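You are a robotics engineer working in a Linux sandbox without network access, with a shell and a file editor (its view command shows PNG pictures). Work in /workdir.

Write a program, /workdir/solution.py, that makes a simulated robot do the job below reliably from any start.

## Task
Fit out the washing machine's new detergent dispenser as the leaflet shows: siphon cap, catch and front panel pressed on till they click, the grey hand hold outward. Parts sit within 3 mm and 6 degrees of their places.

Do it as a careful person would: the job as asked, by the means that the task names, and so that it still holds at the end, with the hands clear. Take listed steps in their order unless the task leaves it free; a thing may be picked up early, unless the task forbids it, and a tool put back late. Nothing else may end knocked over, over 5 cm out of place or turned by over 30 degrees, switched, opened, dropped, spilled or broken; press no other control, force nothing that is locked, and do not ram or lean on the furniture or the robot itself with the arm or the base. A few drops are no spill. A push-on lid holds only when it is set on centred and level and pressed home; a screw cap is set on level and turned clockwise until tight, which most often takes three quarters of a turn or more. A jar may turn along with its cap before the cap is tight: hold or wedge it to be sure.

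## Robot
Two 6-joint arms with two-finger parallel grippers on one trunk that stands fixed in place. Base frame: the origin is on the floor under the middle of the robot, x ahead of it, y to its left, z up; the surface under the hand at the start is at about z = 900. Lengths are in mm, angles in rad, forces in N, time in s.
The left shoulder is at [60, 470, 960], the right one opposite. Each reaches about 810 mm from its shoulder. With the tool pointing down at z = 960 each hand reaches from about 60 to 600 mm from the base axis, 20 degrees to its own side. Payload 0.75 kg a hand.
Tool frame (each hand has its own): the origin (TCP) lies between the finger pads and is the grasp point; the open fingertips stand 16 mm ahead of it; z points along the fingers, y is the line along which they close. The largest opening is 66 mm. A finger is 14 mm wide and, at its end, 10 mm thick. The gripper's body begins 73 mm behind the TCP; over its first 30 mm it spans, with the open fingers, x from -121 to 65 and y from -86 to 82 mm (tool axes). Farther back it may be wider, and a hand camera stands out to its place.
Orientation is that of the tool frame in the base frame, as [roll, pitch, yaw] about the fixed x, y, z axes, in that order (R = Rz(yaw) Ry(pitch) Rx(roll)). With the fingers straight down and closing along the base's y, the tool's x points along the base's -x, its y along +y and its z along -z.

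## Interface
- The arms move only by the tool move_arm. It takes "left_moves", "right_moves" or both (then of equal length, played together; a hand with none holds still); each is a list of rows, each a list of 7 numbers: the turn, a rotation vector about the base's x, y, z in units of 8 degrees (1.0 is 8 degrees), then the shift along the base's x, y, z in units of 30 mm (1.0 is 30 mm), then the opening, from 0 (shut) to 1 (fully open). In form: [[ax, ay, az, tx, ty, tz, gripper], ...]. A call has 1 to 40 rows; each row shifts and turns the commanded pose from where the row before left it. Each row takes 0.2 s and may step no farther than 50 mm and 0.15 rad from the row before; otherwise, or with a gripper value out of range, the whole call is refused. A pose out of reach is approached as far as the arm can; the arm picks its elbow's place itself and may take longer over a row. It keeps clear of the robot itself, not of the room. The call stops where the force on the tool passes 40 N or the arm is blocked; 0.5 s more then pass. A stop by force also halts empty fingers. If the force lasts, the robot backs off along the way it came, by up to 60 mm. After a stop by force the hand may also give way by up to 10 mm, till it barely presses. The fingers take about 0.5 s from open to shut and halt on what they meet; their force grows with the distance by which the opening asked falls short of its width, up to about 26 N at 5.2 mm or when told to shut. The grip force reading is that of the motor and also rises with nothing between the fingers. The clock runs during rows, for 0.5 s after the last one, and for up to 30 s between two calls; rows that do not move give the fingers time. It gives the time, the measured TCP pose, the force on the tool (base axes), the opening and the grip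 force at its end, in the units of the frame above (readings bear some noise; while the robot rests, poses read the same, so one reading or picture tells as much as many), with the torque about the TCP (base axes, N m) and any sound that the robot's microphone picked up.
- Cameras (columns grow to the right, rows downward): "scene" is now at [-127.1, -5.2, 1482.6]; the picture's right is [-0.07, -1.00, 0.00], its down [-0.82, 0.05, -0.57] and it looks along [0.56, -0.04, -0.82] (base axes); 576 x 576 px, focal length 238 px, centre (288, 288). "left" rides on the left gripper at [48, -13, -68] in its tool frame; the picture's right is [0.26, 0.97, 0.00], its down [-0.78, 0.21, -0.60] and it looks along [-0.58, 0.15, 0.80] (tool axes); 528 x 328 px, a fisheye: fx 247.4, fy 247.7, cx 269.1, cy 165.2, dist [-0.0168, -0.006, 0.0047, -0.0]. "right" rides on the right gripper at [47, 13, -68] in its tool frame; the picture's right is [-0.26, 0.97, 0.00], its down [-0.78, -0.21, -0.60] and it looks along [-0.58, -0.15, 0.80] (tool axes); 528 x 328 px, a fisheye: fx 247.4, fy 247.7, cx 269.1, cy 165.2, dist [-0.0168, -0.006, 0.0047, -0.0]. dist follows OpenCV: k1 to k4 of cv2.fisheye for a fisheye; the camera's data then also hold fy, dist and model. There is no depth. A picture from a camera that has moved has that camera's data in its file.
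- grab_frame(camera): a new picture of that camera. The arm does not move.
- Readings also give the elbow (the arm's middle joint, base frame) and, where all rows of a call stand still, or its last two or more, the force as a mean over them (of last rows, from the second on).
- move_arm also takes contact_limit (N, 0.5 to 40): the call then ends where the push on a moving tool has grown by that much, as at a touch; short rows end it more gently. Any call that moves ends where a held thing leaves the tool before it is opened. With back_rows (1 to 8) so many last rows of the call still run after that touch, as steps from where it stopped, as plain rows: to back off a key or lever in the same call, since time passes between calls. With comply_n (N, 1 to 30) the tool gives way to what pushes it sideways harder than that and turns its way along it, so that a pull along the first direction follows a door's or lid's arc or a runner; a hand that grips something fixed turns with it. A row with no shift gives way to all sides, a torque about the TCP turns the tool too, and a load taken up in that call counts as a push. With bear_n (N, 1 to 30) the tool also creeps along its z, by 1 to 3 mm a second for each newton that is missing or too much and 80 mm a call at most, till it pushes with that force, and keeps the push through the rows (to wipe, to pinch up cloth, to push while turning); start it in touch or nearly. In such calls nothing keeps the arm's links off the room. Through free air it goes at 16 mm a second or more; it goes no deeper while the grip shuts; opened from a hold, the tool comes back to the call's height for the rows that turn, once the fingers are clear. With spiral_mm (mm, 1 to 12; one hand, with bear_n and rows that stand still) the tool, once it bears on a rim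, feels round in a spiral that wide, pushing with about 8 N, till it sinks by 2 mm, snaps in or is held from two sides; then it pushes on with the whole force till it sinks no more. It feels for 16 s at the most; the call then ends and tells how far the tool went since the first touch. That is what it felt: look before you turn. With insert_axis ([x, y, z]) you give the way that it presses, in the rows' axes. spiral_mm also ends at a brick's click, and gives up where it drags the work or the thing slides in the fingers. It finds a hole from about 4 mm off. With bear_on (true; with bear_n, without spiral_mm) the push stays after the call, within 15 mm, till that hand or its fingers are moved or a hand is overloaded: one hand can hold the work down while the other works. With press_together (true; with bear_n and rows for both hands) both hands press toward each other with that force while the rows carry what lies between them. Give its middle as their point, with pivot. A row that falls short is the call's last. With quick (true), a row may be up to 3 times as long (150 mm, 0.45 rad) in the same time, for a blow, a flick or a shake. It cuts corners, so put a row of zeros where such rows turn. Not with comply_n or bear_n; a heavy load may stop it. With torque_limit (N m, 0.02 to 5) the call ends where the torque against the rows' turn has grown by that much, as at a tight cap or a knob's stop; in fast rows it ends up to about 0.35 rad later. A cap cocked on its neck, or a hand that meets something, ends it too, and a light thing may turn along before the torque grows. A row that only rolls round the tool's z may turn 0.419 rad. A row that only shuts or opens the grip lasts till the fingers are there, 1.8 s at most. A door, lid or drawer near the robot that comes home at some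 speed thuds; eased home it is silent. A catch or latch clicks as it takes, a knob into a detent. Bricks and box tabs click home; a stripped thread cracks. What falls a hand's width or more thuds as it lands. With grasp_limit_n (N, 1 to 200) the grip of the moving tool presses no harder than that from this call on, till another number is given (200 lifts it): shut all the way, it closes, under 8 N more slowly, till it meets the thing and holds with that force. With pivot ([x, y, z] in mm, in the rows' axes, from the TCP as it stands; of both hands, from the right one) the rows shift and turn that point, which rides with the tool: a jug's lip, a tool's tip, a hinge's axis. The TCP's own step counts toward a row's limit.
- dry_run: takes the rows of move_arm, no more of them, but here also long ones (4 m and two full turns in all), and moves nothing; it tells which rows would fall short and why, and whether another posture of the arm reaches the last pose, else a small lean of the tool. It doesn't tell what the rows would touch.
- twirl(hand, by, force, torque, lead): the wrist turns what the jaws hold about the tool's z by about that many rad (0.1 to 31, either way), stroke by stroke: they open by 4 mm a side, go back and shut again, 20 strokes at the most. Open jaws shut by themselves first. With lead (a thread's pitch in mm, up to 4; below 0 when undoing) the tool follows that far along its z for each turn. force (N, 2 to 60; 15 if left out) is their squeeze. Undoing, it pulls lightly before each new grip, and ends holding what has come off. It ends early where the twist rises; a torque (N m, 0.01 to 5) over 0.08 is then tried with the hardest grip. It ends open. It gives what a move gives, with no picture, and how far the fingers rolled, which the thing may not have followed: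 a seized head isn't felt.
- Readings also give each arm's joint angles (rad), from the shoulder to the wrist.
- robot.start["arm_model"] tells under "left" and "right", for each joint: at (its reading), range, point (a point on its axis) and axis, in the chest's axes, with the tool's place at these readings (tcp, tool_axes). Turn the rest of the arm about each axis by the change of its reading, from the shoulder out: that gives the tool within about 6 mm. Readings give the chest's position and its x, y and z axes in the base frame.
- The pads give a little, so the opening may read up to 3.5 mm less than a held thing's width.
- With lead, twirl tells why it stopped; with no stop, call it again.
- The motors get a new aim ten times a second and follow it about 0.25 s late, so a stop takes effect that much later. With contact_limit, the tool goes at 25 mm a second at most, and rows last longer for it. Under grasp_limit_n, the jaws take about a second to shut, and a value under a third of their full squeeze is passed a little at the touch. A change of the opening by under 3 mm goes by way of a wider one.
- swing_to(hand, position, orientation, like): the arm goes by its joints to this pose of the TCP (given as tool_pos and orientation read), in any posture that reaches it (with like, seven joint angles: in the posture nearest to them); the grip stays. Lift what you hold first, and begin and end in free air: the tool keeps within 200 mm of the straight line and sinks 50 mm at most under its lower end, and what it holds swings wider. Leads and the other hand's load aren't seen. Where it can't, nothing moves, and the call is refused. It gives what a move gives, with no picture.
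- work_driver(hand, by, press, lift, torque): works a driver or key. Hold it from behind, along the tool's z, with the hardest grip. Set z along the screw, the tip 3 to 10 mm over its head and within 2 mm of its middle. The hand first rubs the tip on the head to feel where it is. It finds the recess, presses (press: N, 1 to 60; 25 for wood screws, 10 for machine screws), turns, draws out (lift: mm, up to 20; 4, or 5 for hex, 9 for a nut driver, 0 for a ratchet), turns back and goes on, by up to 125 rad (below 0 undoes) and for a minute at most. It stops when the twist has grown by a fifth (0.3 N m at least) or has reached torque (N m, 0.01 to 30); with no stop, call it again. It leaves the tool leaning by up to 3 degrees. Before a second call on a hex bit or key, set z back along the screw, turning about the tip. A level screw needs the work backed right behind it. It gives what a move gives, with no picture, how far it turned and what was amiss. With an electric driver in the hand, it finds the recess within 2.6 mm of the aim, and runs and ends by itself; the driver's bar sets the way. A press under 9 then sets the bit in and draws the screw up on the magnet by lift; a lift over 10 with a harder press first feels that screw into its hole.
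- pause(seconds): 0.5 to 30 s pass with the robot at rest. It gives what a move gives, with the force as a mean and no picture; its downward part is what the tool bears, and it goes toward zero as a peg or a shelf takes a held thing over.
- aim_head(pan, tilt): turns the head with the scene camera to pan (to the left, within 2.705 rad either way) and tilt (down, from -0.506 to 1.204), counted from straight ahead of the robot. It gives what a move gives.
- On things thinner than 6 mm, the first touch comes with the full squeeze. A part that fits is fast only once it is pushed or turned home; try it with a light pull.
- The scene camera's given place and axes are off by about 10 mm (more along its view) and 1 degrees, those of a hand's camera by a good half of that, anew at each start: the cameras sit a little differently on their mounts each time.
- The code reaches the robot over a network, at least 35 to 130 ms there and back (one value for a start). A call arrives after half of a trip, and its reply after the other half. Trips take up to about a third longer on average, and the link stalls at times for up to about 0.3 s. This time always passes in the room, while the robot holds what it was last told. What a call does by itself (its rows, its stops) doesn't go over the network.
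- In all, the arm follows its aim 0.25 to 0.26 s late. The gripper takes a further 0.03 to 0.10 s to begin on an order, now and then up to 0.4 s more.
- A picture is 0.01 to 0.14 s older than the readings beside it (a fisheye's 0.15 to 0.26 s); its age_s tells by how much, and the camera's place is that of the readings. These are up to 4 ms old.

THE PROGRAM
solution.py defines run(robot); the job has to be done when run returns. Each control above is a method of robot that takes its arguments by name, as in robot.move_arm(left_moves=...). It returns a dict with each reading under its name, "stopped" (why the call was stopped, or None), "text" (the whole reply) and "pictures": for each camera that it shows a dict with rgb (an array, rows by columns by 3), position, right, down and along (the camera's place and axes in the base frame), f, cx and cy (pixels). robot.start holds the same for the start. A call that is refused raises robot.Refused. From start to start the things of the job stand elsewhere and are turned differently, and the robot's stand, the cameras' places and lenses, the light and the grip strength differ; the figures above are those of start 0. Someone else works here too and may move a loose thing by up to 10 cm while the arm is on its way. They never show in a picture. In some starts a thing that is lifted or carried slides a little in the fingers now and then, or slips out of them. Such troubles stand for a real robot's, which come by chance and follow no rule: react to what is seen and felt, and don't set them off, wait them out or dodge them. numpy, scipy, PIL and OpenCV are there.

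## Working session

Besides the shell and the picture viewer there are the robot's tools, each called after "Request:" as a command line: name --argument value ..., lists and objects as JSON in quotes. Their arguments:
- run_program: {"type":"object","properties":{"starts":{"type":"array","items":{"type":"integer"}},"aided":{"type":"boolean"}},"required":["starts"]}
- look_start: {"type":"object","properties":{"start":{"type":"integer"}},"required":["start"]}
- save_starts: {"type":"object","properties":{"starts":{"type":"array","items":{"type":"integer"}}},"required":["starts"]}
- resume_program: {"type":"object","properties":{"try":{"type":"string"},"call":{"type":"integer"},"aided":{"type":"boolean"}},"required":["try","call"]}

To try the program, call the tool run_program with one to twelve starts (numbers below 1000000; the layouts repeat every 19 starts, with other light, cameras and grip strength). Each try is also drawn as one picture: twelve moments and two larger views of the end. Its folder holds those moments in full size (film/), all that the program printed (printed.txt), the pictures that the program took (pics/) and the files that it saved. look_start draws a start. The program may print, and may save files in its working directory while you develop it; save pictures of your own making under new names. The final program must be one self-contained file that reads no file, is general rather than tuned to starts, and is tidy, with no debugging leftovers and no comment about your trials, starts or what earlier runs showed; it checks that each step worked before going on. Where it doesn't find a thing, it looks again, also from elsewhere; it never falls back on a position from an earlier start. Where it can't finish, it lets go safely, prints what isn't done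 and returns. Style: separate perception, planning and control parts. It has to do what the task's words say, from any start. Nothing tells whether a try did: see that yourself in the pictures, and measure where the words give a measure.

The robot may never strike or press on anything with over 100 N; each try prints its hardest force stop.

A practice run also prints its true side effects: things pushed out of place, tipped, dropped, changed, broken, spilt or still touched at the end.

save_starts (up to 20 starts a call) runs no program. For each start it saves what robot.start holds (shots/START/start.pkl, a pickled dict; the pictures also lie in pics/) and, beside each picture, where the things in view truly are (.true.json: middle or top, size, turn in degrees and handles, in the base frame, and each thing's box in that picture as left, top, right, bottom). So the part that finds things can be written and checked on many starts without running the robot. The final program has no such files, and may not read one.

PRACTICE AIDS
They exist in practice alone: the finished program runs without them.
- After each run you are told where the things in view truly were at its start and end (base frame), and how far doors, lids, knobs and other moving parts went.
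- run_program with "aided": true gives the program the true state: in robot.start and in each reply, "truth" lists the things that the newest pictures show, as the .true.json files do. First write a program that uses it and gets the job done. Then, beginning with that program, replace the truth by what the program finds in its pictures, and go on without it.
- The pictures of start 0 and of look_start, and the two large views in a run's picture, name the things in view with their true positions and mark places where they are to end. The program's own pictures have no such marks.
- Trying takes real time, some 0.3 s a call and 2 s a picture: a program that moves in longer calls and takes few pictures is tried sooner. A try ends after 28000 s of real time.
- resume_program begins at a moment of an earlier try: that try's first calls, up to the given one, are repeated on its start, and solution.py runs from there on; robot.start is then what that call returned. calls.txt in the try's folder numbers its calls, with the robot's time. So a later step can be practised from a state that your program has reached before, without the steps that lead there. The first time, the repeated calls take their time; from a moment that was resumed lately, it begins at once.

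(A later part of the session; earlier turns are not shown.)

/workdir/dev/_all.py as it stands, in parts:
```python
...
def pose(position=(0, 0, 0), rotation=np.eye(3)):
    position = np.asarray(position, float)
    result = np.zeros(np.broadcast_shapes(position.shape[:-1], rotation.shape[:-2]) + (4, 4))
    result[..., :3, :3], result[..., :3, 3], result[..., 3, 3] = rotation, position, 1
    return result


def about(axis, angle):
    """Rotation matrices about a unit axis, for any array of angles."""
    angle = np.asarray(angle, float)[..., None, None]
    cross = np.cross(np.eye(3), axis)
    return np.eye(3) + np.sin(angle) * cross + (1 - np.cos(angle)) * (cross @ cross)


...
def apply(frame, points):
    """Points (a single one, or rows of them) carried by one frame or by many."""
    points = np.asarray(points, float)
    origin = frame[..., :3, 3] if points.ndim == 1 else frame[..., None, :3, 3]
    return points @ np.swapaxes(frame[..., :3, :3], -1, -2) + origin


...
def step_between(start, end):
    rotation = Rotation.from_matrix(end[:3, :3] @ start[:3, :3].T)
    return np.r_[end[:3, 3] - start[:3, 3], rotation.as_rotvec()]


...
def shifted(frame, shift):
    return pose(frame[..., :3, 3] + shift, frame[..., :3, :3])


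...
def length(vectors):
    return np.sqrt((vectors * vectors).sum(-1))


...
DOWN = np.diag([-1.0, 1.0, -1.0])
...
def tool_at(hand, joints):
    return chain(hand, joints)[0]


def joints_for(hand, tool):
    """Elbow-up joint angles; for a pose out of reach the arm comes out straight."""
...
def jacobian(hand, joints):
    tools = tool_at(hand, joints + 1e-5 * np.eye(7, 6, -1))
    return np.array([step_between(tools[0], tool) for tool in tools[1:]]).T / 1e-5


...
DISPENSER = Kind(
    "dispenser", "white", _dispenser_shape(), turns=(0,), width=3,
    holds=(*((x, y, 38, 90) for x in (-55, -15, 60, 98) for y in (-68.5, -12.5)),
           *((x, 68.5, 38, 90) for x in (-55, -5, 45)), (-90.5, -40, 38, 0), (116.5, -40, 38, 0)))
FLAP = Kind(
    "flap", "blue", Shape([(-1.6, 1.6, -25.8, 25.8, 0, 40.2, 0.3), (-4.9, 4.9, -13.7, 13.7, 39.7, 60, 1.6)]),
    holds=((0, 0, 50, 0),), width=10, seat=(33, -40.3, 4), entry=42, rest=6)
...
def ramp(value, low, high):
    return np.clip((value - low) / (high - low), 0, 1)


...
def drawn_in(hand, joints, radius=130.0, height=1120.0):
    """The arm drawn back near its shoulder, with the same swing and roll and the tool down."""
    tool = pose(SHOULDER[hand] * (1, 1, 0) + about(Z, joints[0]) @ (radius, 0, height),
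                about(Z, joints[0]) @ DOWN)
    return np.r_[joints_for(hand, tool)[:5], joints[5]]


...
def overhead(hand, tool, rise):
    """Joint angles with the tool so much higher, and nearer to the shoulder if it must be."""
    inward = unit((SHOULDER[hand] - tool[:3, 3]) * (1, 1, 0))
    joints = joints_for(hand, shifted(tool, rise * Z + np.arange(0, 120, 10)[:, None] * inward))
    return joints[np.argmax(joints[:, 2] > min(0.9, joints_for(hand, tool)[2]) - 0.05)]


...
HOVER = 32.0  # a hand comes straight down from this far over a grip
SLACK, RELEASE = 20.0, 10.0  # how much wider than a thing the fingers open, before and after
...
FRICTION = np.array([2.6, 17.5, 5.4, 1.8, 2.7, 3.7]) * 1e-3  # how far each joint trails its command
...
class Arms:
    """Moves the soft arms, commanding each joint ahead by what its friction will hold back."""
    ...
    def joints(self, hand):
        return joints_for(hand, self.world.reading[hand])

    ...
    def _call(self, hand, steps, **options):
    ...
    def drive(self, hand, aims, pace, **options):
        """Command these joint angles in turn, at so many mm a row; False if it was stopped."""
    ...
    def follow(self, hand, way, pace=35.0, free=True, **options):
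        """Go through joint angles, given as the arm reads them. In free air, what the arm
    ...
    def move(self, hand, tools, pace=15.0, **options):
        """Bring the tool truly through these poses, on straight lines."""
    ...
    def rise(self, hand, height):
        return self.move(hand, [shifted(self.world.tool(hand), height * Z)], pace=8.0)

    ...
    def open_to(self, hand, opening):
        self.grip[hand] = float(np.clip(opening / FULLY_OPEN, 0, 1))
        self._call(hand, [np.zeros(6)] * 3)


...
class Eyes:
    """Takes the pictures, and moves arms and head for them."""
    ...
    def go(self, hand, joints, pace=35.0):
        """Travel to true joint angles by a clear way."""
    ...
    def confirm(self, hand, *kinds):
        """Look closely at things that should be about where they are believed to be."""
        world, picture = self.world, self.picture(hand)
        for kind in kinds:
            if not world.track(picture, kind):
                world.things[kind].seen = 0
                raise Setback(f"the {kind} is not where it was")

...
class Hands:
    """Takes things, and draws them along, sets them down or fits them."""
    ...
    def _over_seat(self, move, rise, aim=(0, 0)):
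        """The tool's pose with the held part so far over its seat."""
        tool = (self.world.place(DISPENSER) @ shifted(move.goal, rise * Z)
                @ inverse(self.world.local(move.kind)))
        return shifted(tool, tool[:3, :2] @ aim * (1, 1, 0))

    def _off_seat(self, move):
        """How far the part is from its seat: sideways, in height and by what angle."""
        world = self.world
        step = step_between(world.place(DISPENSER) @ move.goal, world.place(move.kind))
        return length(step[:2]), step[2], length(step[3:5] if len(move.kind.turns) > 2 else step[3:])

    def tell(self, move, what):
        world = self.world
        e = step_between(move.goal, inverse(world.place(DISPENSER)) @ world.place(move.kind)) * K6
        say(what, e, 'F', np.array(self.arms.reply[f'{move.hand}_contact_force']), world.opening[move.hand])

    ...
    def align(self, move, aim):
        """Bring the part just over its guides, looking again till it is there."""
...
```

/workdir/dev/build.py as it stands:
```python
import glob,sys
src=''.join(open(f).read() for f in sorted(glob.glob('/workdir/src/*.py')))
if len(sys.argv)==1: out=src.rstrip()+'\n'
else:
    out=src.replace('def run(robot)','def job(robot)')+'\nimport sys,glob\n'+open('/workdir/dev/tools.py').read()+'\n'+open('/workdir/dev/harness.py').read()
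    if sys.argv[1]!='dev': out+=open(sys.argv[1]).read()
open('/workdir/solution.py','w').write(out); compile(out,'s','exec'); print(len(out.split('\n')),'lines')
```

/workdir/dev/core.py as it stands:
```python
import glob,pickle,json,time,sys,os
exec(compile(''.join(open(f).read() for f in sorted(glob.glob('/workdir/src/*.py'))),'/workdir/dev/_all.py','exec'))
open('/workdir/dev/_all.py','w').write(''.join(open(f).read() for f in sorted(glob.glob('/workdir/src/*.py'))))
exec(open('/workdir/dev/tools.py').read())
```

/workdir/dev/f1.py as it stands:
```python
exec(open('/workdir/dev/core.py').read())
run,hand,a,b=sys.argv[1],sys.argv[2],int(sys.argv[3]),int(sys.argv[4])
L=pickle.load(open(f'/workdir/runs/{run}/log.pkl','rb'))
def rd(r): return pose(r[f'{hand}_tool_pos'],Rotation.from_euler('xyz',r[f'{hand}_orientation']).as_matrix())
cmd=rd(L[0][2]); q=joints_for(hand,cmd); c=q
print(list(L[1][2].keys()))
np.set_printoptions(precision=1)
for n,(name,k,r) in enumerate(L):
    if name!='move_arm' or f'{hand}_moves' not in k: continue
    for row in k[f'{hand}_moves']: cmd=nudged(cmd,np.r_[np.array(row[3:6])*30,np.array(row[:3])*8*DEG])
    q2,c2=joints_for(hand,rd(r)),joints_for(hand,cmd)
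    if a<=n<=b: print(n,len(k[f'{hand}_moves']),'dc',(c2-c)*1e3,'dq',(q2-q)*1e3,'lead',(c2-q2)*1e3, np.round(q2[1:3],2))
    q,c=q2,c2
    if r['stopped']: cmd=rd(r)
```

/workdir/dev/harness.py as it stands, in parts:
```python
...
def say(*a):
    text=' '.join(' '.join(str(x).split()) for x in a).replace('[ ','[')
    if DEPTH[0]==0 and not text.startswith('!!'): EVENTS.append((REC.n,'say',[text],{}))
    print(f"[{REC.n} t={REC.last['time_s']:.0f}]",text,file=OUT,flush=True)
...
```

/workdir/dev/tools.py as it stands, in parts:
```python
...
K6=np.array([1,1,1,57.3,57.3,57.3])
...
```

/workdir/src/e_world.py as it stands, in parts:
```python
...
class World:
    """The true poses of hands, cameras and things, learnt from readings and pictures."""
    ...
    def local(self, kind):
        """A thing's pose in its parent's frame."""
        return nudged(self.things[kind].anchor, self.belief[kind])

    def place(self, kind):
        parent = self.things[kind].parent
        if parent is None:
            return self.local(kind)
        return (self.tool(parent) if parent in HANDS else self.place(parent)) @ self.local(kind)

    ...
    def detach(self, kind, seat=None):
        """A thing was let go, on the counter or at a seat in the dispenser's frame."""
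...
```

```bash
cd /workdir && cat > dev/job8.py <<'E'
def wiggle(self,move,radius,rows=38,turns=5):
    arms,hand,world=self.arms,move.hand,self.world
    q=arms.joints(hand); c=joints_for(hand,arms.command[hand]); T=tool_at(hand,q); J=jacobian(hand,q)
    foot=T[:3,:3]@world.local(move.kind)[:3,3]; Jf=J[:3]+np.cross(J[3:].T,foot).T
    B=np.linalg.inv(Jf[:2,3:5]); s=np.linspace(0,1,rows); a=s*turns*2*np.pi
    aims=np.tile(c,(rows,1)); aims[:,3:5]+=(B@(np.array([np.cos(a),np.sin(a)])*radius*np.sqrt(s))).T*(1.6,1)
    tools=[arms.command[hand]]+list(tool_at(hand,aims))+[arms.command[hand]]
    arms._call(hand,[step_between(x,y) for x,y in zip(tools,tools[1:])])
fit0=Hands.fit
def fit(self,move):
    world,arms,hand,kind=self.world,self.arms,move.hand,move.kind
    if kind is not FLAP:
        self.eyes.go(hand, overhead(hand, self._over_seat(move, kind.entry), 35), pace=25.0)
        self.eyes.confirm(hand, kind, DISPENSER)
        for method in ('wig3','wig6','spiral'):
            for aim in ((1.8,0),(0,1.8),(-1.8,0),(0,-1.8)):
                self.align(move,aim); before=world.local(kind); d0=world.place(DISPENSER)
                self.tell(move,f'T {kind} {method} {aim}')
                arms.move(hand,[self._over_seat(move,kind.entry+(1 if method=='spiral' else -6.5),aim)],pace=4.0,free=False); self.tell(move,'T  down')
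                if method=='spiral':
                    arms._call(hand,[np.zeros(6)]*3,bear_n=3,spiral_mm=4,insert_axis=[0,0,-1]); arms.command[hand]=tool_at(hand,arms.joints(hand)+arms.sag[hand]+FRICTION*np.eye(6)[1])
                    self.tell(move,'T  spiral')
                    if arms.clicks and self._off_seat(move)[1]<3 and kind.clicks and 'snap' in arms.reply['text']:
                        arms.open_to(hand,kind.width+RELEASE); world.detach(kind,move.goal); arms.rise(hand,HOVER); self.eyes.confirm(hand,DISPENSER,kind); return
                else:
                    for i in range(2):
                        if self._off_seat(move)[1]<kind.entry-4.5: break
                        wiggle(self,move,float(method[3:])); self.tell(move,'T  wiggled')
                arms.rise(hand,kind.entry+10-self._off_seat(move)[1]); self.eyes.confirm(hand,kind,DISPENSER)
                say('T  in hand',step_between(before,world.local(kind))*K6,'disp',(step_between(d0,world.place(DISPENSER))*K6)[[0,1,5]])
    fit0(self,move)
Hands.fit=fit
E
python3 dev/build.py dev/job8.py
```

```text
2093 lines
```

Request:
run_program --starts '[0]' --aided true

```text
start 0: the program ran to its end; ended at 464 s after 263 calls; force stops 0; side effects: dd catch on the floor; picture: runs/016_start0/film.png
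truly, at the start (base frame, mm): white detergent dispenser middle [466.0, 134.0, 925.0], turned -81.0 degrees; blue liquid flap middle [387.0, -419.0, 936.0], turned -62.0 degrees; purple softener cover middle [465.0, -284.0, 914.0], turned -147.0 degrees; blue siphon cap middle [472.0, -160.0, 926.0], turned -77.0 degrees; green release catch middle [366.0, -334.0, 911.0], turned -116.0 degrees; dispenser front panel middle [343.0, -120.0, 934.0], turned -158.0 degrees; leaflet middle [405.0, 531.0, 1033.0], turned -89.0 degrees; spare mop pad middle [615.0, 547.0, 905.0]; flap stand middle [387.0, -420.0, 911.0], turned -62.0 degrees; oven mode dial middle [249.0, -360.0, 798.0], turned to 0.0 degrees (shut 0.0, open 270.0); floor spray bottle trigger middle [632.0, 197.0, 1114.0], turned to -0.0 degrees (shut 0.0, open 20.0); floor spray bottle head middle [639.0, 167.0, 1036.0], turned -78.0 degrees; floor spray bottle middle [640.0, 160.0, 1003.0], turned -78.0 degrees; sponge middle [630.0, -370.0, 916.0]
truly, at the end (base frame, mm): white detergent dispenser middle [548.0, -189.0, 932.0], turned 152.0 degrees; blue liquid flap middle [537.0, -138.0, 942.0], turned -28.0 degrees; purple softener cover middle [466.0, -284.0, 914.0], turned -146.0 degrees; blue siphon cap middle [470.0, -163.0, 940.0], turned -72.0 degrees; dispenser front panel middle [381.0, -279.0, 911.0], turned 125.0 degrees; flap stand middle [387.0, -419.0, 911.0], turned -61.0 degrees; sponge middle [630.0, -370.0, 916.0]; leaflet middle [405.0, 531.0, 1033.0], turned -89.0 degrees; oven mode dial middle [249.0, -360.0, 798.0], turned to 0.0 degrees (shut 0.0, open 270.0); microfibre cloth middle [708.0, -130.0, 905.0]; top drawer middle [506.0, 35.0, 772.0], slid to 0.0 (shut 0.0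, open 475.0); teaspoon middle [615.0, -660.0, 907.0], turned 82.0 degrees; tall vase middle [800.0, -531.0, 1078.0], turned -90.0 degrees
truly, parts that move: oven mode dial turns from 0 (shut) to 270 (open) degrees: 0 at the start, 0 to 0 on the way, 0 at the end; floor spray bottle trigger turns from 0 (shut) to 20 (open) degrees: -0 at the start, -0 to -0 on the way, -0 at the end; oven temperature dial turns from 0 (shut) to 260 (open) degrees: 0 at the start, 0 to 0 on the way, 0 at the end; top drawer slides from 0 (shut) to 475 (open) mm: 0 at the start, 0 to 0 on the way, 0 at the end; second drawer slides from 0 (shut) to 475 (open) mm: 0 at the start, 0 to 0 on the way, 0 at the end
Setback: the fingers did not close on the dispenser.
Setback: the fingers did not close on the dispenser.
Setback: the hand did not get to the flap.
Setback: the siphon cap is not where it was.
  File "solution.py", line 808, in place    return (self.tool(parent) if parent in HANDS else self.place(parent)) @ self.local(kind)                                                      ~~~~~~~~~~^^^^^^^^  File "solution.py", line 805, in place    parent = self.things[kind].parent             ~~~~~~~~~~~^^^^^^KeyError: dispenser
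cpu 106
```

```bash
cd /workdir && grep -vE "miss" runs/016_start0/log.txt | cut -c1-170 | sed -n '12,110p'
```

```text
[10 t=47] see r flap ok q=0.89 s=0 n=68 d=258 err [-4.3 -4.4 -0. 1.1]
[10 t=47] see s dispe ok q=0.91 s=9 n=241 d=854 err [5. 4.8 0. 0.8] step [14.8 -12.7 11.3 0.5 2.3 3.2]
[10 t=47] see s front ok q=0.91 s=7 n=74 d=770 err [1.6 1.7 -0.1 -0. ]
[10 t=47] see s cover ok q=0.80 s=3 n=33 d=892 err [-0. -1.2 -0.1 0.1]
[10 t=47] see s catch ok q=0.73 s=0 n=16 d=848 err [-0. -0.3 0.1 0.9]
[10 t=47] see s sipho ok q=0.81 s=0 n=18 d=865 err [-0.5 0.4 0.2 0. ]
[10 t=47] see s flap ok q=0.77 s=0 n=18 d=894 err [-1.2 -1.4 -0. 0.9]
[10 t=47] MOVE front panel right  [358. -240.] 120 lean 0
[14 t=67] see r front ok q=0.90 s=1 n=146 d=211 err [-0.7 1.2 -0.1 -0.4]
[16 t=69] see r front ok q=0.90 s=0 n=177 d=172 err [-0.7 1.1 -0.1 -0.4]
[21 t=74] see r front ok q=0.87 s=0 n=177 d=141 err [-0.8 1. -0.1 -0.4]
[22 t=76] closed 25.6 26.3
[24 t=78] see r front ok q=0.82 s=3 n=147 d=141 err [-0.5 1.3 -0. -0.2]
[26 t=82] see r front ok q=0.80 s=4 n=147 d=142 err [-2.2 -0.4 0.4 -0.6]
[32 t=90] see r front ok q=0.90 s=1 n=179 d=172 err [-2.1 -0.2 -0.1 -0.8]
[32 t=90] MOVE dispenser left  [383. -30.] -75 lean 24
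[36 t=103] see l dispe ok q=0.83 s=1 n=403 d=170 err [0.3 -0.8 0. -0.3]
[38 t=105] see l dispe ok q=0.81 s=0 n=371 d=150 err [0.5 -0.9 0. -0.3]
[41 t=108] see l dispe ok q=0.81 s=0 n=286 d=125 err [0.7 -1. 0. -0.3]
[42 t=110] closed 6.5 25.8
[42 t=110] setback the fingers did not close on the dispenser
[46 t=116] see l dispe ok q=0.93 s=0 n=634 d=296 err [1.2 -0.3 -0. 0.1]
[46 t=116] MOVE dispenser left  [383. -30.] -75 lean 24
[49 t=127] see l dispe ok q=0.89 s=2 n=403 d=189 err [1.9 -2.1 -0. -0.3]
[51 t=129] see l dispe ok q=0.82 s=1 n=377 d=148 err [1.6 -2.1 -0. -0.3]
[58 t=136] see l dispe ok q=0.83 s=3 n=279 d=124 err [2.1 -2. 0. -0.3]
[59 t=137] closed 6.5 25.4
[59 t=137] setback the fingers did not close on the dispenser
[63 t=143] see l dispe ok q=0.93 s=0 n=640 d=297 err [1. -1. -0. -0.3]
[63 t=143] MOVE dispenser left  [408. -30.] 165 lean 0
[66 t=157] see l dispe ok q=0.95 s=2 n=273 d=217 err [-0.5 -0.8 -0.1 -0.5]
[68 t=159] see l dispe ok q=0.92 s=0 n=276 d=186 err [-0.6 -0.8 -0.1 -0.5]
[72 t=163] see l dispe ok q=0.88 s=0 n=204 d=162 err [-0.6 -0.8 -0.1 -0.5]
[73 t=164] closed 2.4 26.2
[78 t=177] see l dispe ok q=0.93 s=0 n=239 d=184 err [0.2 -0.2 -0. -0.4]
[78 t=177] MOVE flap right fits [33. -40.3] 0 lean 24
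[82 t=188] see r flap ok q=0.91 s=1 n=79 d=186 err [-1.7 -1.5 0. 0.9]
[84 t=189] see r flap ok q=0.89 s=1 n=94 d=157 err [-1.9 -1.7 0. 0.6]
[91 t=198] setback the hand did not get to the flap
[93 t=201] MOVE flap right fits [33. -40.3] 0 lean 24
[96 t=204] see r flap ok q=0.88 s=0 n=63 d=195 err [-1.8 -1.6 0. 0.7]
[98 t=206] see r flap ok q=0.89 s=1 n=91 d=153 err [-1.8 -1.7 0. 0.6]
[102 t=209] see r flap ok q=0.87 s=0 n=94 d=128 err [-2. -1.8 0. 0.5]
[103 t=211] closed 8.9 26.2
[105 t=213] see r flap ok q=0.85 s=0 n=117 d=127 err [-1.3 -1.4 0.4 0.5]
[107 t=219] see r flap ok q=0.84 s=0 n=117 d=127 err [-1.6 0.2 -3.4 0.2] rel [-1.3 0.9 -3.4 0.5]
[107 t=219] see r dispe ok q=0.93 s=2 n=255 d=186 err [-1.7 -1.6 -0.1 -0.3]
[110 t=221] see r flap ok q=0.83 s=0 n=117 d=127 err [-0.9 -1.4 -0.6 -0.3] rel [0.7 0.2 -0.5 0.1]
[110 t=221] see r dispe ok q=0.91 s=0 n=285 d=171 err [-1.8 -1.6 -0.1 -0.4]
[112 t=223] see r flap ok q=0.84 s=0 n=117 d=127 err [-0.2 -1.1 -0.6 0. ] rel [1.6 0.5 -0.4 0.4]
[112 t=223] see r dispe ok q=0.91 s=0 n=278 d=165 err [-1.7 -1.6 -0.1 -0.4]
[114 t=224] see r flap ok q=0.84 s=0 n=117 d=127 err [-1.1 -0.4 -0.6 0. ] rel [0.6 1.3 -0.5 0.4]
[114 t=224] see r dispe ok q=0.90 s=1 n=278 d=164 err [-1.7 -1.6 -0.1 -0.4]
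[114 t=224] aligned [-1. 0.5 46.7 -0. 0.1 0.4] F [18.3 24.2 6.5] 8.9
[115 t=225] rise 43 [-0. 0.4 44.4 -0.1 0.1 -0.2] F [17.4 22.2 6.3] 8.9
[116 t=228] rise 39 [1.1 -1.1 40.2 -0.3 0.1 0.1] F [-7.4 -10.1 -1.5] 8.9
[117 t=229] rise 35.0 [0. -0.5 39.2 -0.3 0.1 0.2] F [3.4 5.2 7.1] 8.9
[118 t=229] see r flap ok q=0.83 s=0 n=112 d=127 err [-0.8 -0.8 -0.4 -0.1] rel [0.9 0.7 -0.2 0.2]
[118 t=229] see r dispe ok q=0.90 s=0 n=276 d=157 err [-1.7 -1.6 -0.1 -0.4]
[118 t=229] seen [-0.9 -0.3 39. -0. -0. 0.2] F [3.4 5.2 7.1] 8.9
[118 t=229] JAM flap
[120 t=231] see r flap ok q=0.84 s=0 n=117 d=127 err [-1. -1.4 -0.8 -0.3] rel [-0.3 -0.8 -0.7 0. ]
[120 t=231] see r dispe ok q=0.92 s=2 n=283 d=171 err [-0.8 -0.8 -0.1 -0.3]
[121 t=231] see r flap ok q=0.85 s=0 n=117 d=127 err [-0.6 -0.9 -0.5 -0.5] rel [0.2 -0.1 -0.4 -0.1]
[121 t=231] see r dispe ok q=0.92 s=0 n=284 d=171 err [-0.9 -0.8 -0.1 -0.3]
[125 t=235] see r flap ok q=0.84 s=0 n=117 d=127 err [-0. -0.8 -0.6 -0.9] rel [0.8 0. -0.5 -0.6]
[125 t=235] see r dispe ok q=0.91 s=0 n=280 d=165 err [-0.9 -0.9 -0.1 -0.3]
[125 t=235] aligned [-1.1 0.4 47.2 0.3 -0. 0.3] F [-3.6 -5.7 -9.7] 8.9
[126 t=236] rise 43 [-0.3 -0.6 44.3 -0. 0. -0.2] F [18.3 21.4 7.1] 8.9
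[127 t=237] rise 39 [1.4 -0.4 37.3 -0. -0.2 0.2] F [17.9 24.7 4.9] 8.9
[128 t=238] rise 35.0 [1.8 1.9 34.4 -0. -0.1 0.1] F [-2.4 -4.1 -8.6] 8.9
[129 t=238] see r flap ok q=0.85 s=0 n=96 d=127 err [-0.3 -0.5 -1.1 -0.3] rel [-0.5 -1.6 -1. 1. ]
[129 t=238] see r dispe ok q=0.89 s=14 n=279 d=153 err [-0.1 0.5 -0.1 -1.3] step [0.1 -2.1 -2.2 0.4 0.3 -0.1]
[129 t=238] seen [-0. 0.3 34.5 0.1 -0.1 -0.3] F [-2.4 -4.1 -8.6] 8.9
[130 t=243] down [1.8 0.9 -0. -0.2 0.3 0.4] F [5.6 6.5 9.4] 8.9
[134 t=248] see r dispe ok q=0.89 s=1 n=278 d=148 err [-1. -0.9 -0.1 -0.5]
[134 t=248] see r flap ok q=0.82 s=0 n=67 d=152 err [0.1 -0.1 -0.7 -0.7] rel [1.1 0.8 -0.6 -0.2]
[134 t=248] SEATED flap [-0.1 -0.4 -0.5 -0.2 0.5 -0.2] F [-3. -2.9 -10.8] 19.9
[134 t=248] MOVE siphon cap right fits [81. 13.5] -150 lean 12
[137 t=253] see r sipho ok q=0.89 s=1 n=91 d=195 err [-0.5 -1.7 0.2 0. ]
[139 t=254] see r sipho ok q=0.88 s=1 n=102 d=155 err [-0.4 -1.6 0.2 0. ]
[142 t=258] see r sipho ok q=0.86 s=3 n=102 d=126 err [-0.4 -1.7 0.2 0. ]
[143 t=259] closed 17.5 25.8
[145 t=262] see r sipho ok q=0.83 s=2 n=80 d=125 err [-0.3 -1.4 0.7 0. ] rel [0.4 -0.8 0.9 0.5]
[147 t=265] see r sipho ok q=0.86 s=4 n=82 d=127 err [-1. -0.4 0.3 0. ] rel [-0.3 0.2 0.5 0.5]
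[147 t=265] see r dispe ok q=0.91 s=1 n=588 d=217 err [-0.8 -0.9 -0.2 -0.5]
[149 t=267] see r sipho ok q=0.83 s=5 n=82 d=127 err [-0.4 -0.7 1.1 0. ] rel [0.5 0.2 1.2 0.5]
[149 t=267] see r dispe ok q=0.92 s=0 n=592 d=206 err [-0.8 -0.9 -0.2 -0.5]
[151 t=268] see r sipho ok q=0.88 s=5 n=82 d=127 err [-0.9 -0.3 1.3 0. ] rel [-0.1 0.6 1.5 0.5]
[151 t=268] see r dispe ok q=0.93 s=0 n=551 d=199 err [-0.8 -0.9 -0.2 -0.5]
[151 t=268] T siphon cap wig3 (1.8, 0) [-0.2 1.6 36.4 -0. 0.1 0.3] F [14.6 22.1 4.4] 17.5
[152 t=271] T down [1.8 0.8 26.6 -0.4 0.2 0.4] F [2.9 4.5 6.9] 17.5
[153 t=280] T wiggled [1. 3.4 22. 0.2 0.3 0.3] F [1.8 2.3 3.4] 17.5
[155 t=282] see r sipho ok q=0.87 s=5 n=82 d=127 err [-0.2 -1.2 1.1 0. ] rel [-1.4 -2.3 1.2 1.5]
[155 t=282] see r dispe ok q=0.92 s=16 n=561 d=202 err [1.1 0.6 -0.2 -1.2] step [0.3 -1.6 -1.9 -0.1 0.7 -0.5]
[155 t=282] T in hand [0. -0. -0. 0. 0.1 -0. ] disp [-0.1 -0.4 0.2]
[157 t=283] see r sipho ok q=0.83 s=5 n=82 d=127 err [0.6 1.1 1. 0. ] rel [-0.4 0.5 1.2 1.2]
[157 t=283] see r dispe ok q=0.92 s=2 n=597 d=206 err [1.1 0.6 -0.2 -1.2]
[164 t=290] see r sipho ok q=0.86 s=5 n=82 d=127 err [0.5 0.5 0.6 0. ] rel [-0.6 -0.1 0.8 1.2]
```

View /workdir/runs/016_start0/film.png

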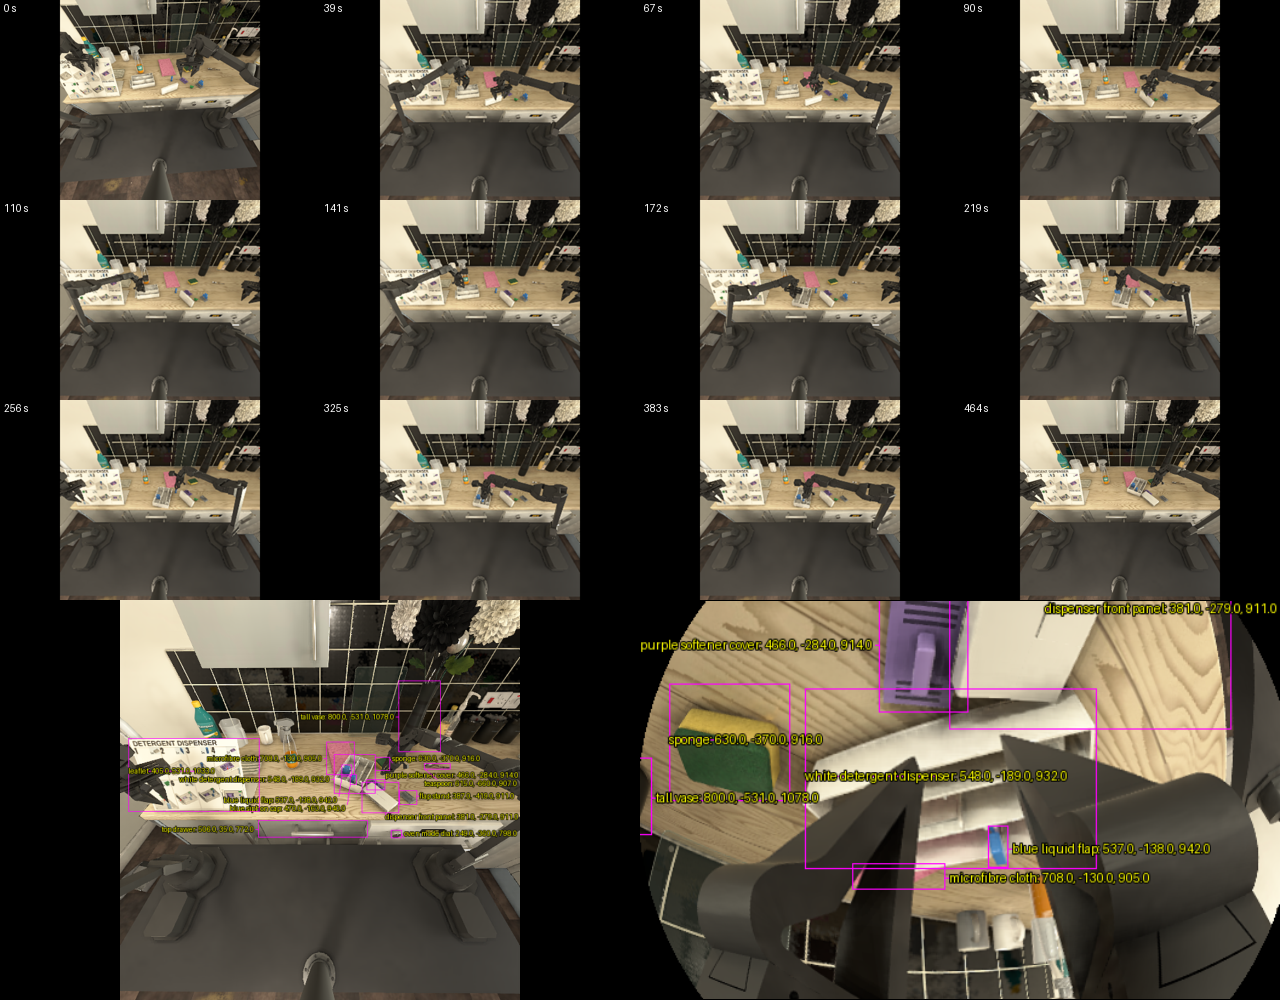

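```bash
cd /workdir && awk -F'[[ ]' '$2>=164' runs/016_start0/log.txt | grep -vE "miss|see r (sipho|dispe) ok" | cut -c1-200 | head -70
```

```text
[166 t=292] T siphon cap wig3 (0, 1.8) [0.5 0.3 35.4 0.2 -0.1 -0.3] F [10.9 16.9 0.6] 17.5
[167 t=294] T down [1.4 0.4 29. -0.3 0.2 0.4] F [12. 18.9 6. ] 17.5
[168 t=302] T wiggled [0.4 2.2 27.6 -0.2 0.8 0.7] F [3.4 6.4 -1.8] 17.5
[169 t=310] T wiggled [0.7 1.2 30.4 -0.7 0.7 0.6] F [0.4 1.8 -2.6] 17.5
[171 t=312] T in hand [0.1 0. -0. -0. 0.1 0. ] disp [-0.1 0. -0.1]
[175 t=315] T siphon cap wig3 (-1.8, 0) [-0.8 -1.4 35. 0.5 -0.2 0.2] F [-4.6 -6.3 1.3] 17.5
[176 t=317] T down [-0.9 -5.3 31.8 -0.9 0.3 -0. ] F [9.4 17.9 8.5] 17.5
[177 t=325] T wiggled [-1.5 -3.1 32.1 -0.9 0.3 -0. ] F [-0.2 1.4 -1.2] 17.5
[178 t=334] T wiggled [-3.5 -3.3 32.3 -1. 0.9 -0. ] F [2.8 3.1 -1.2] 17.5
[180 t=335] T in hand [0.2 0. -0.2 0. 0.1 -0. ] disp [-0.1 -0. 0. ]
[188 t=341] T siphon cap wig3 (0, -1.8) [-3.3 0.1 36.1 -0. -0.1 0.1] F [13.4 19.4 5. ] 17.5
[189 t=344] T down [-2.6 -2.5 30.8 -0.7 0.4 -0.3] F [6.6 8.8 18.4] 17.5
[190 t=352] T wiggled [-2. 0.3 20.3 0.5 0.4 -0.1] F [-3.1 -4. -0.5] 17.5
[192 t=355] T in hand [1.4 0. 1.6 -0.7 4.6 0.3] disp [0.2 -0.1 0.1]
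[196 t=358] T siphon cap wig6 (1.8, 0) [-0.9 1.6 35.3 0.1 0.1 0. ] F [12.4 18.8 4.4] 17.5
[197 t=361] T down [0.8 1. 25.4 -0.3 0.3 0.4] F [3.1 2.3 7.9] 17.5
[199 t=363] T in hand [0. -0. 0. 0. 0. -0.] disp [-0. -0.1 0.1]
[204 t=367] T siphon cap wig6 (0, 1.8) [1.7 -0.5 34.7 0.2 -0.1 0.2] F [-12.3 -16.4 -5.6] 17.5
[205 t=369] T down [1.3 0.2 27. -0. 0. -0. ] F [4. 4.7 8.6] 17.5
[206 t=377] T wiggled [-0.7 3.3 22.7 0.6 0.3 -0.3] F [-5.5 -10. -3. ] 17.5
[208 t=379] T in hand [0. -0.1 0. 0. -0. -0. ] disp [0.1 -0.1 0.1]
[219 t=389] T siphon cap wig6 (-1.8, 0) [-0.4 -2.4 36. 0.1 0. 0.2] F [5.7 10.7 -2.1] 17.5
[220 t=392] T down [1.5 -1. 25.4 -0.1 -0. 0.2] F [1.7 1.1 6.1] 17.5
[222 t=394] T in hand [0. 0. -0. 0. 0. -0.] disp [-0. -0. 0.]
[226 t=397] T siphon cap wig6 (0, -1.8) [-2.8 -0.2 36.3 -0.2 0. -0.1] F [4.1 4.1 8. ] 17.5
[227 t=399] T down [-0.3 1.1 26. 0. 0.2 0.4] F [1.4 4.5 8. ] 17.5
[229 t=401] T in hand [0. 0. -0. -0. 0. 0.] disp [0.1 -0.1 0.1]
[240 t=411] T siphon cap spiral (1.8, 0) [-1. 1.9 35.6 -0.1 -0.1 -0.1] F [-5.7 -10.7 -1.6] 17.5
[241 t=413] T down [0.5 1.4 32.9 -0.3 -0.1 -0.1] F [2.7 5. 7.8] 17.5
[242 t=420] !! stopped in row 3 (right hand): it sank and bears again, or is held from two sides; the commanded pose is now the measured one ['the right tool went since the first touch: [0.0, -0.2, -6
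[242 t=420] T spiral [0.7 0.8 6.3 -1.1 -0.1 0.2] F [-6.8 -9.9 -5.3] 17.5
[244 t=422] !! TRUTH white detergent dispenser moved [-1. -3. 27.] -1 to [403. -41. 952.]
[244 t=422] see r dispe NO q=0.47 s=28 n=555 d=198 err [0.5 6.7 -0.2 -1.5] step [2.4 3.7 -2.3 -0.7 0.9 0.7]
[244 t=422] setback the dispenser is not where it was
[246 t=426] !! TRUTH white detergent dispenser moved [149. -147. -11.] -17 to [552. -188. 941.]
[246 t=426] !! TRUTH green release catch moved [-83. -268. 3.] -104 to [283. -602. 914.]
[246 t=426] !! TRUTH dispenser front panel moved [21. -34. -23.] 4 to [383. -276. 911.]
[247 t=429] !! None ['heard: snap, thud']
[257 t=441] !! TRUTH white detergent dispenser moved [-4. -1. -9.] 1 to [548. -189. 932.]
[257 t=441] !! TRUTH green release catch moved [-529. 79. -903.] -104 to [-246. -523. 11.]
[257 t=441] !! TRUTH microfibre cloth moved [8. 0. 0.] 0 to [708. -130. 905.]
[257 t=441] see r sipho NO q=0.68 s=33 n=102 d=147 err [2.1 5.1 -13.9 0. ] step [-1.1 7.8 -5.6 -0.2 -7.1 4. ]
[261 t=454] see r dispe NO q=0.89 s=34 n=333 d=215 err [-19.9 62.7 0. 13. ] step [-35. -26.9 -50.3 -3.2 -11.9 6.4]
[263 t=464] see r cover ok q=0.61 s=1 n=143 d=192 err [0.1 -2.1 -0.1 -1. ]
KeyError: dispenser
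```

```bash
cd /workdir && python3 dev/f1.py 016_start0 right 172 177 | tail -5 && cat > dev/job9.py <<'E'
def job(robot):
    world=World(robot.start); arms=Arms(robot,world); eyes=Eyes(robot,world,arms); rng=np.random.default_rng(1)
    hand='right'; foot=np.array([0,0,45.])
    j=arms.joints(hand); arms.follow(hand,[drawn_in(hand,j)])
    def step(goal,dead,gain,fr):
        now=arms.joints(hand); q=joints_for(hand,goal); lead=np.clip(joints_for(hand,arms.command[hand])-now-arms.sag[hand],-fr,fr)
        goes=np.abs(q-now)>dead
        arms.drive(hand,[np.where(goes,q+fr*np.sign(q-now),now+lead)+arms.sag[hand]],10.)
        missed=(q-arms.joints(hand))*goes; arms.sag[hand]+=missed*(gain+(1-gain)*ramp(np.abs(missed),0.006,0.02))
    D1=np.array([1,4,2.5,2,2,5])*1e-3; F2=np.array([2.6,17.5,7,2.5,3.5,3.7])*1e-3
    for name,T in (('near',pose((400,-250,1040),about(Z,0.5)@about(Y,-0.2)@DOWN)),('far',pose((400,0,1050),about(Z,0.95)@about(Y,-0.2)@DOWN))):
        q0=joints_for(hand,T); arms.follow(hand,[q0]); arms.follow(hand,[q0]); say(name,q0)
        for v in ('V0','V1','V2'):
            R=[];E=[]
            for i in range(10):
                goal=shifted(T,rng.uniform(-1.5,1.5,3)*(1,1,0))
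                for k in range(8):
                    if v=='V0': arms.follow(hand,[joints_for(hand,goal)],10.)
                    else: step(goal,D1,*{'V1':(0.4,FRICTION),'V2':(0.2,F2)}[v])
                    e=apply(world.reading[hand],foot)-apply(goal,foot); E.append(e)
                    if length(e[:2])<0.8 and abs(e[2])<2.5: break
                p=apply(world.reading[hand],foot); now=arms.joints(hand); c=joints_for(hand,arms.command[hand]); J=jacobian(hand,now); arm=J[:3,1]+np.cross(J[3:,1],p-world.reading[hand][:3,3])
                if i%2: c=now+arms.sag[hand]
                c[1]=now[1]+arms.sag[hand][1]+FRICTION[1]+11/-arm[2]
                arms.drive(hand,[c],6.); d=apply(world.reading[hand],foot)-p-arm*(arms.joints(hand)-now)[1]*(1,1,0)
                R.append([k+1,length(e[:2]),*(about(Z,-q0[0])@d)])
            R=np.array(R); E=np.array(E)@about(Z,q0[0]); np.set_printoptions(precision=2)
            say(v,'tries',R[:,0],'rms',np.sqrt((E**2).mean(0)),'dip keep',R[::2,2:].mean(0),R[::2,2:].std(0),'centred',R[1::2,2:].mean(0),R[1::2,2:].std(0))
E
python3 dev/build.py dev/job9.py
```

```text
['stopped', 'text', 'time_s', 'left_tool_pos', 'left_orientation', 'left_contact_force', 'left_torque', 'left_opening', 'left_gripper_force', 'left_joint angles', 'left_elbow', 'right_tool_pos', 'right_orientation', 'right_contact_force', 'right_torque', 'right_opening', 'right_gripper_force', 'right_joint angles', 'right_elbow', "left joints allow a turn about the tool's z of", 'chest position', 'chest axes', 'head pan, tilt', 'truth', 'pictures']
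172 3 dc [  0.9  56.3 -46.    0.5  32.8  16.1] dq [ -0.5  10.7 -29.    1.3  18.8  14.1] lead [  7.9   5.1 -13.5 -17.4   0.6  15.8] [0.4 1.2]
174 3 dc [ -2.7  12.7  19.2   0.5 -18.8   0.8] dq [-0.1 18.9  1.7 -0.6 -5.1  3.4] lead [  5.3  -1.1   4.  -16.3 -13.1  13.1] [0.4 1.2]
176 3 dc [ -0.2 -34.5  38.6  -0.3 -43.8  -1.6] dq [ -0.7  -5.5  23.2   2.7 -41.2  -1.1] lead [  5.8 -30.1  19.4 -19.3 -15.7  12.6] [0.4 1.3]
177 39 dc [ 0.  0.  0. -0.  0. -0.] dq [-2.4 -7.4 10.5 -0.3 -3.3 -2.4] lead [  8.2 -22.8   8.9 -19.  -12.4  15.1] [0.4 1.3]
2089 lines
```

Request:
run_program --starts '[0]' --aided true

```text
start 0: the program ran to its end; ended at 390 s after 255 calls; force stops 14, the hardest at 56 N; side effects: none; picture: runs/017_start0/film.png
truly, at the start (base frame, mm): white detergent dispenser middle [466.0, 134.0, 925.0], turned -81.0 degrees; blue liquid flap middle [387.0, -419.0, 936.0], turned -62.0 degrees; purple softener cover middle [465.0, -284.0, 914.0], turned -147.0 degrees; blue siphon cap middle [472.0, -160.0, 926.0], turned -77.0 degrees; green release catch middle [366.0, -334.0, 911.0], turned -116.0 degrees; dispenser front panel middle [343.0, -120.0, 934.0], turned -158.0 degrees; leaflet middle [405.0, 531.0, 1033.0], turned -89.0 degrees; spare mop pad middle [615.0, 547.0, 905.0]; flap stand middle [387.0, -420.0, 911.0], turned -62.0 degrees; oven mode dial middle [249.0, -360.0, 798.0], turned to 0.0 degrees (shut 0.0, open 270.0); floor spray bottle trigger middle [632.0, 197.0, 1114.0], turned to -0.0 degrees (shut 0.0, open 20.0); floor spray bottle head middle [639.0, 167.0, 1036.0], turned -78.0 degrees; floor spray bottle middle [640.0, 160.0, 1003.0], turned -78.0 degrees; sponge middle [630.0, -370.0, 916.0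]
truly, at the end (base frame, mm): white detergent dispenser middle [466.0, 134.0, 925.0], turned -81.0 degrees; blue liquid flap middle [387.0, -419.0, 936.0], turned -62.0 degrees; purple softener cover middle [465.0, -284.0, 914.0], turned -147.0 degrees; green release catch middle [366.0, -334.0, 911.0], turned -116.0 degrees; leaflet middle [405.0, 531.0, 1033.0], turned -89.0 degrees; spare mop pad middle [615.0, 547.0, 905.0]; floor spray bottle trigger middle [632.0, 197.0, 1114.0], turned to -0.0 degrees (shut 0.0, open 20.0); floor spray bottle head middle [639.0, 167.0, 1036.0], turned -78.0 degrees; floor spray bottle middle [640.0, 160.0, 1003.0], turned -78.0 degrees
truly, parts that move: oven mode dial turns from 0 (shut) to 270 (open) degrees: 0 at the start, 0 to 0 on the way, 0 at the end; floor spray bottle trigger turns from 0 (shut) to 20 (open) degrees: -0 at the start, -0 to -0 on the way, -0 at the end; top drawer slides from 0 (shut) to 475 (open) mm: 0 at the start, 0 to 0 on the way, 0 at the end; second drawer slides from 0 (shut) to 475 (open) mm: 0 at the start, 0 to 0 on the way, 0 at the end; oven temperature dial turns from 0 (shut) to 260 (open) degrees: 0 at the start, 0 to 0 on the way, 0 at the end
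cpu 9
```

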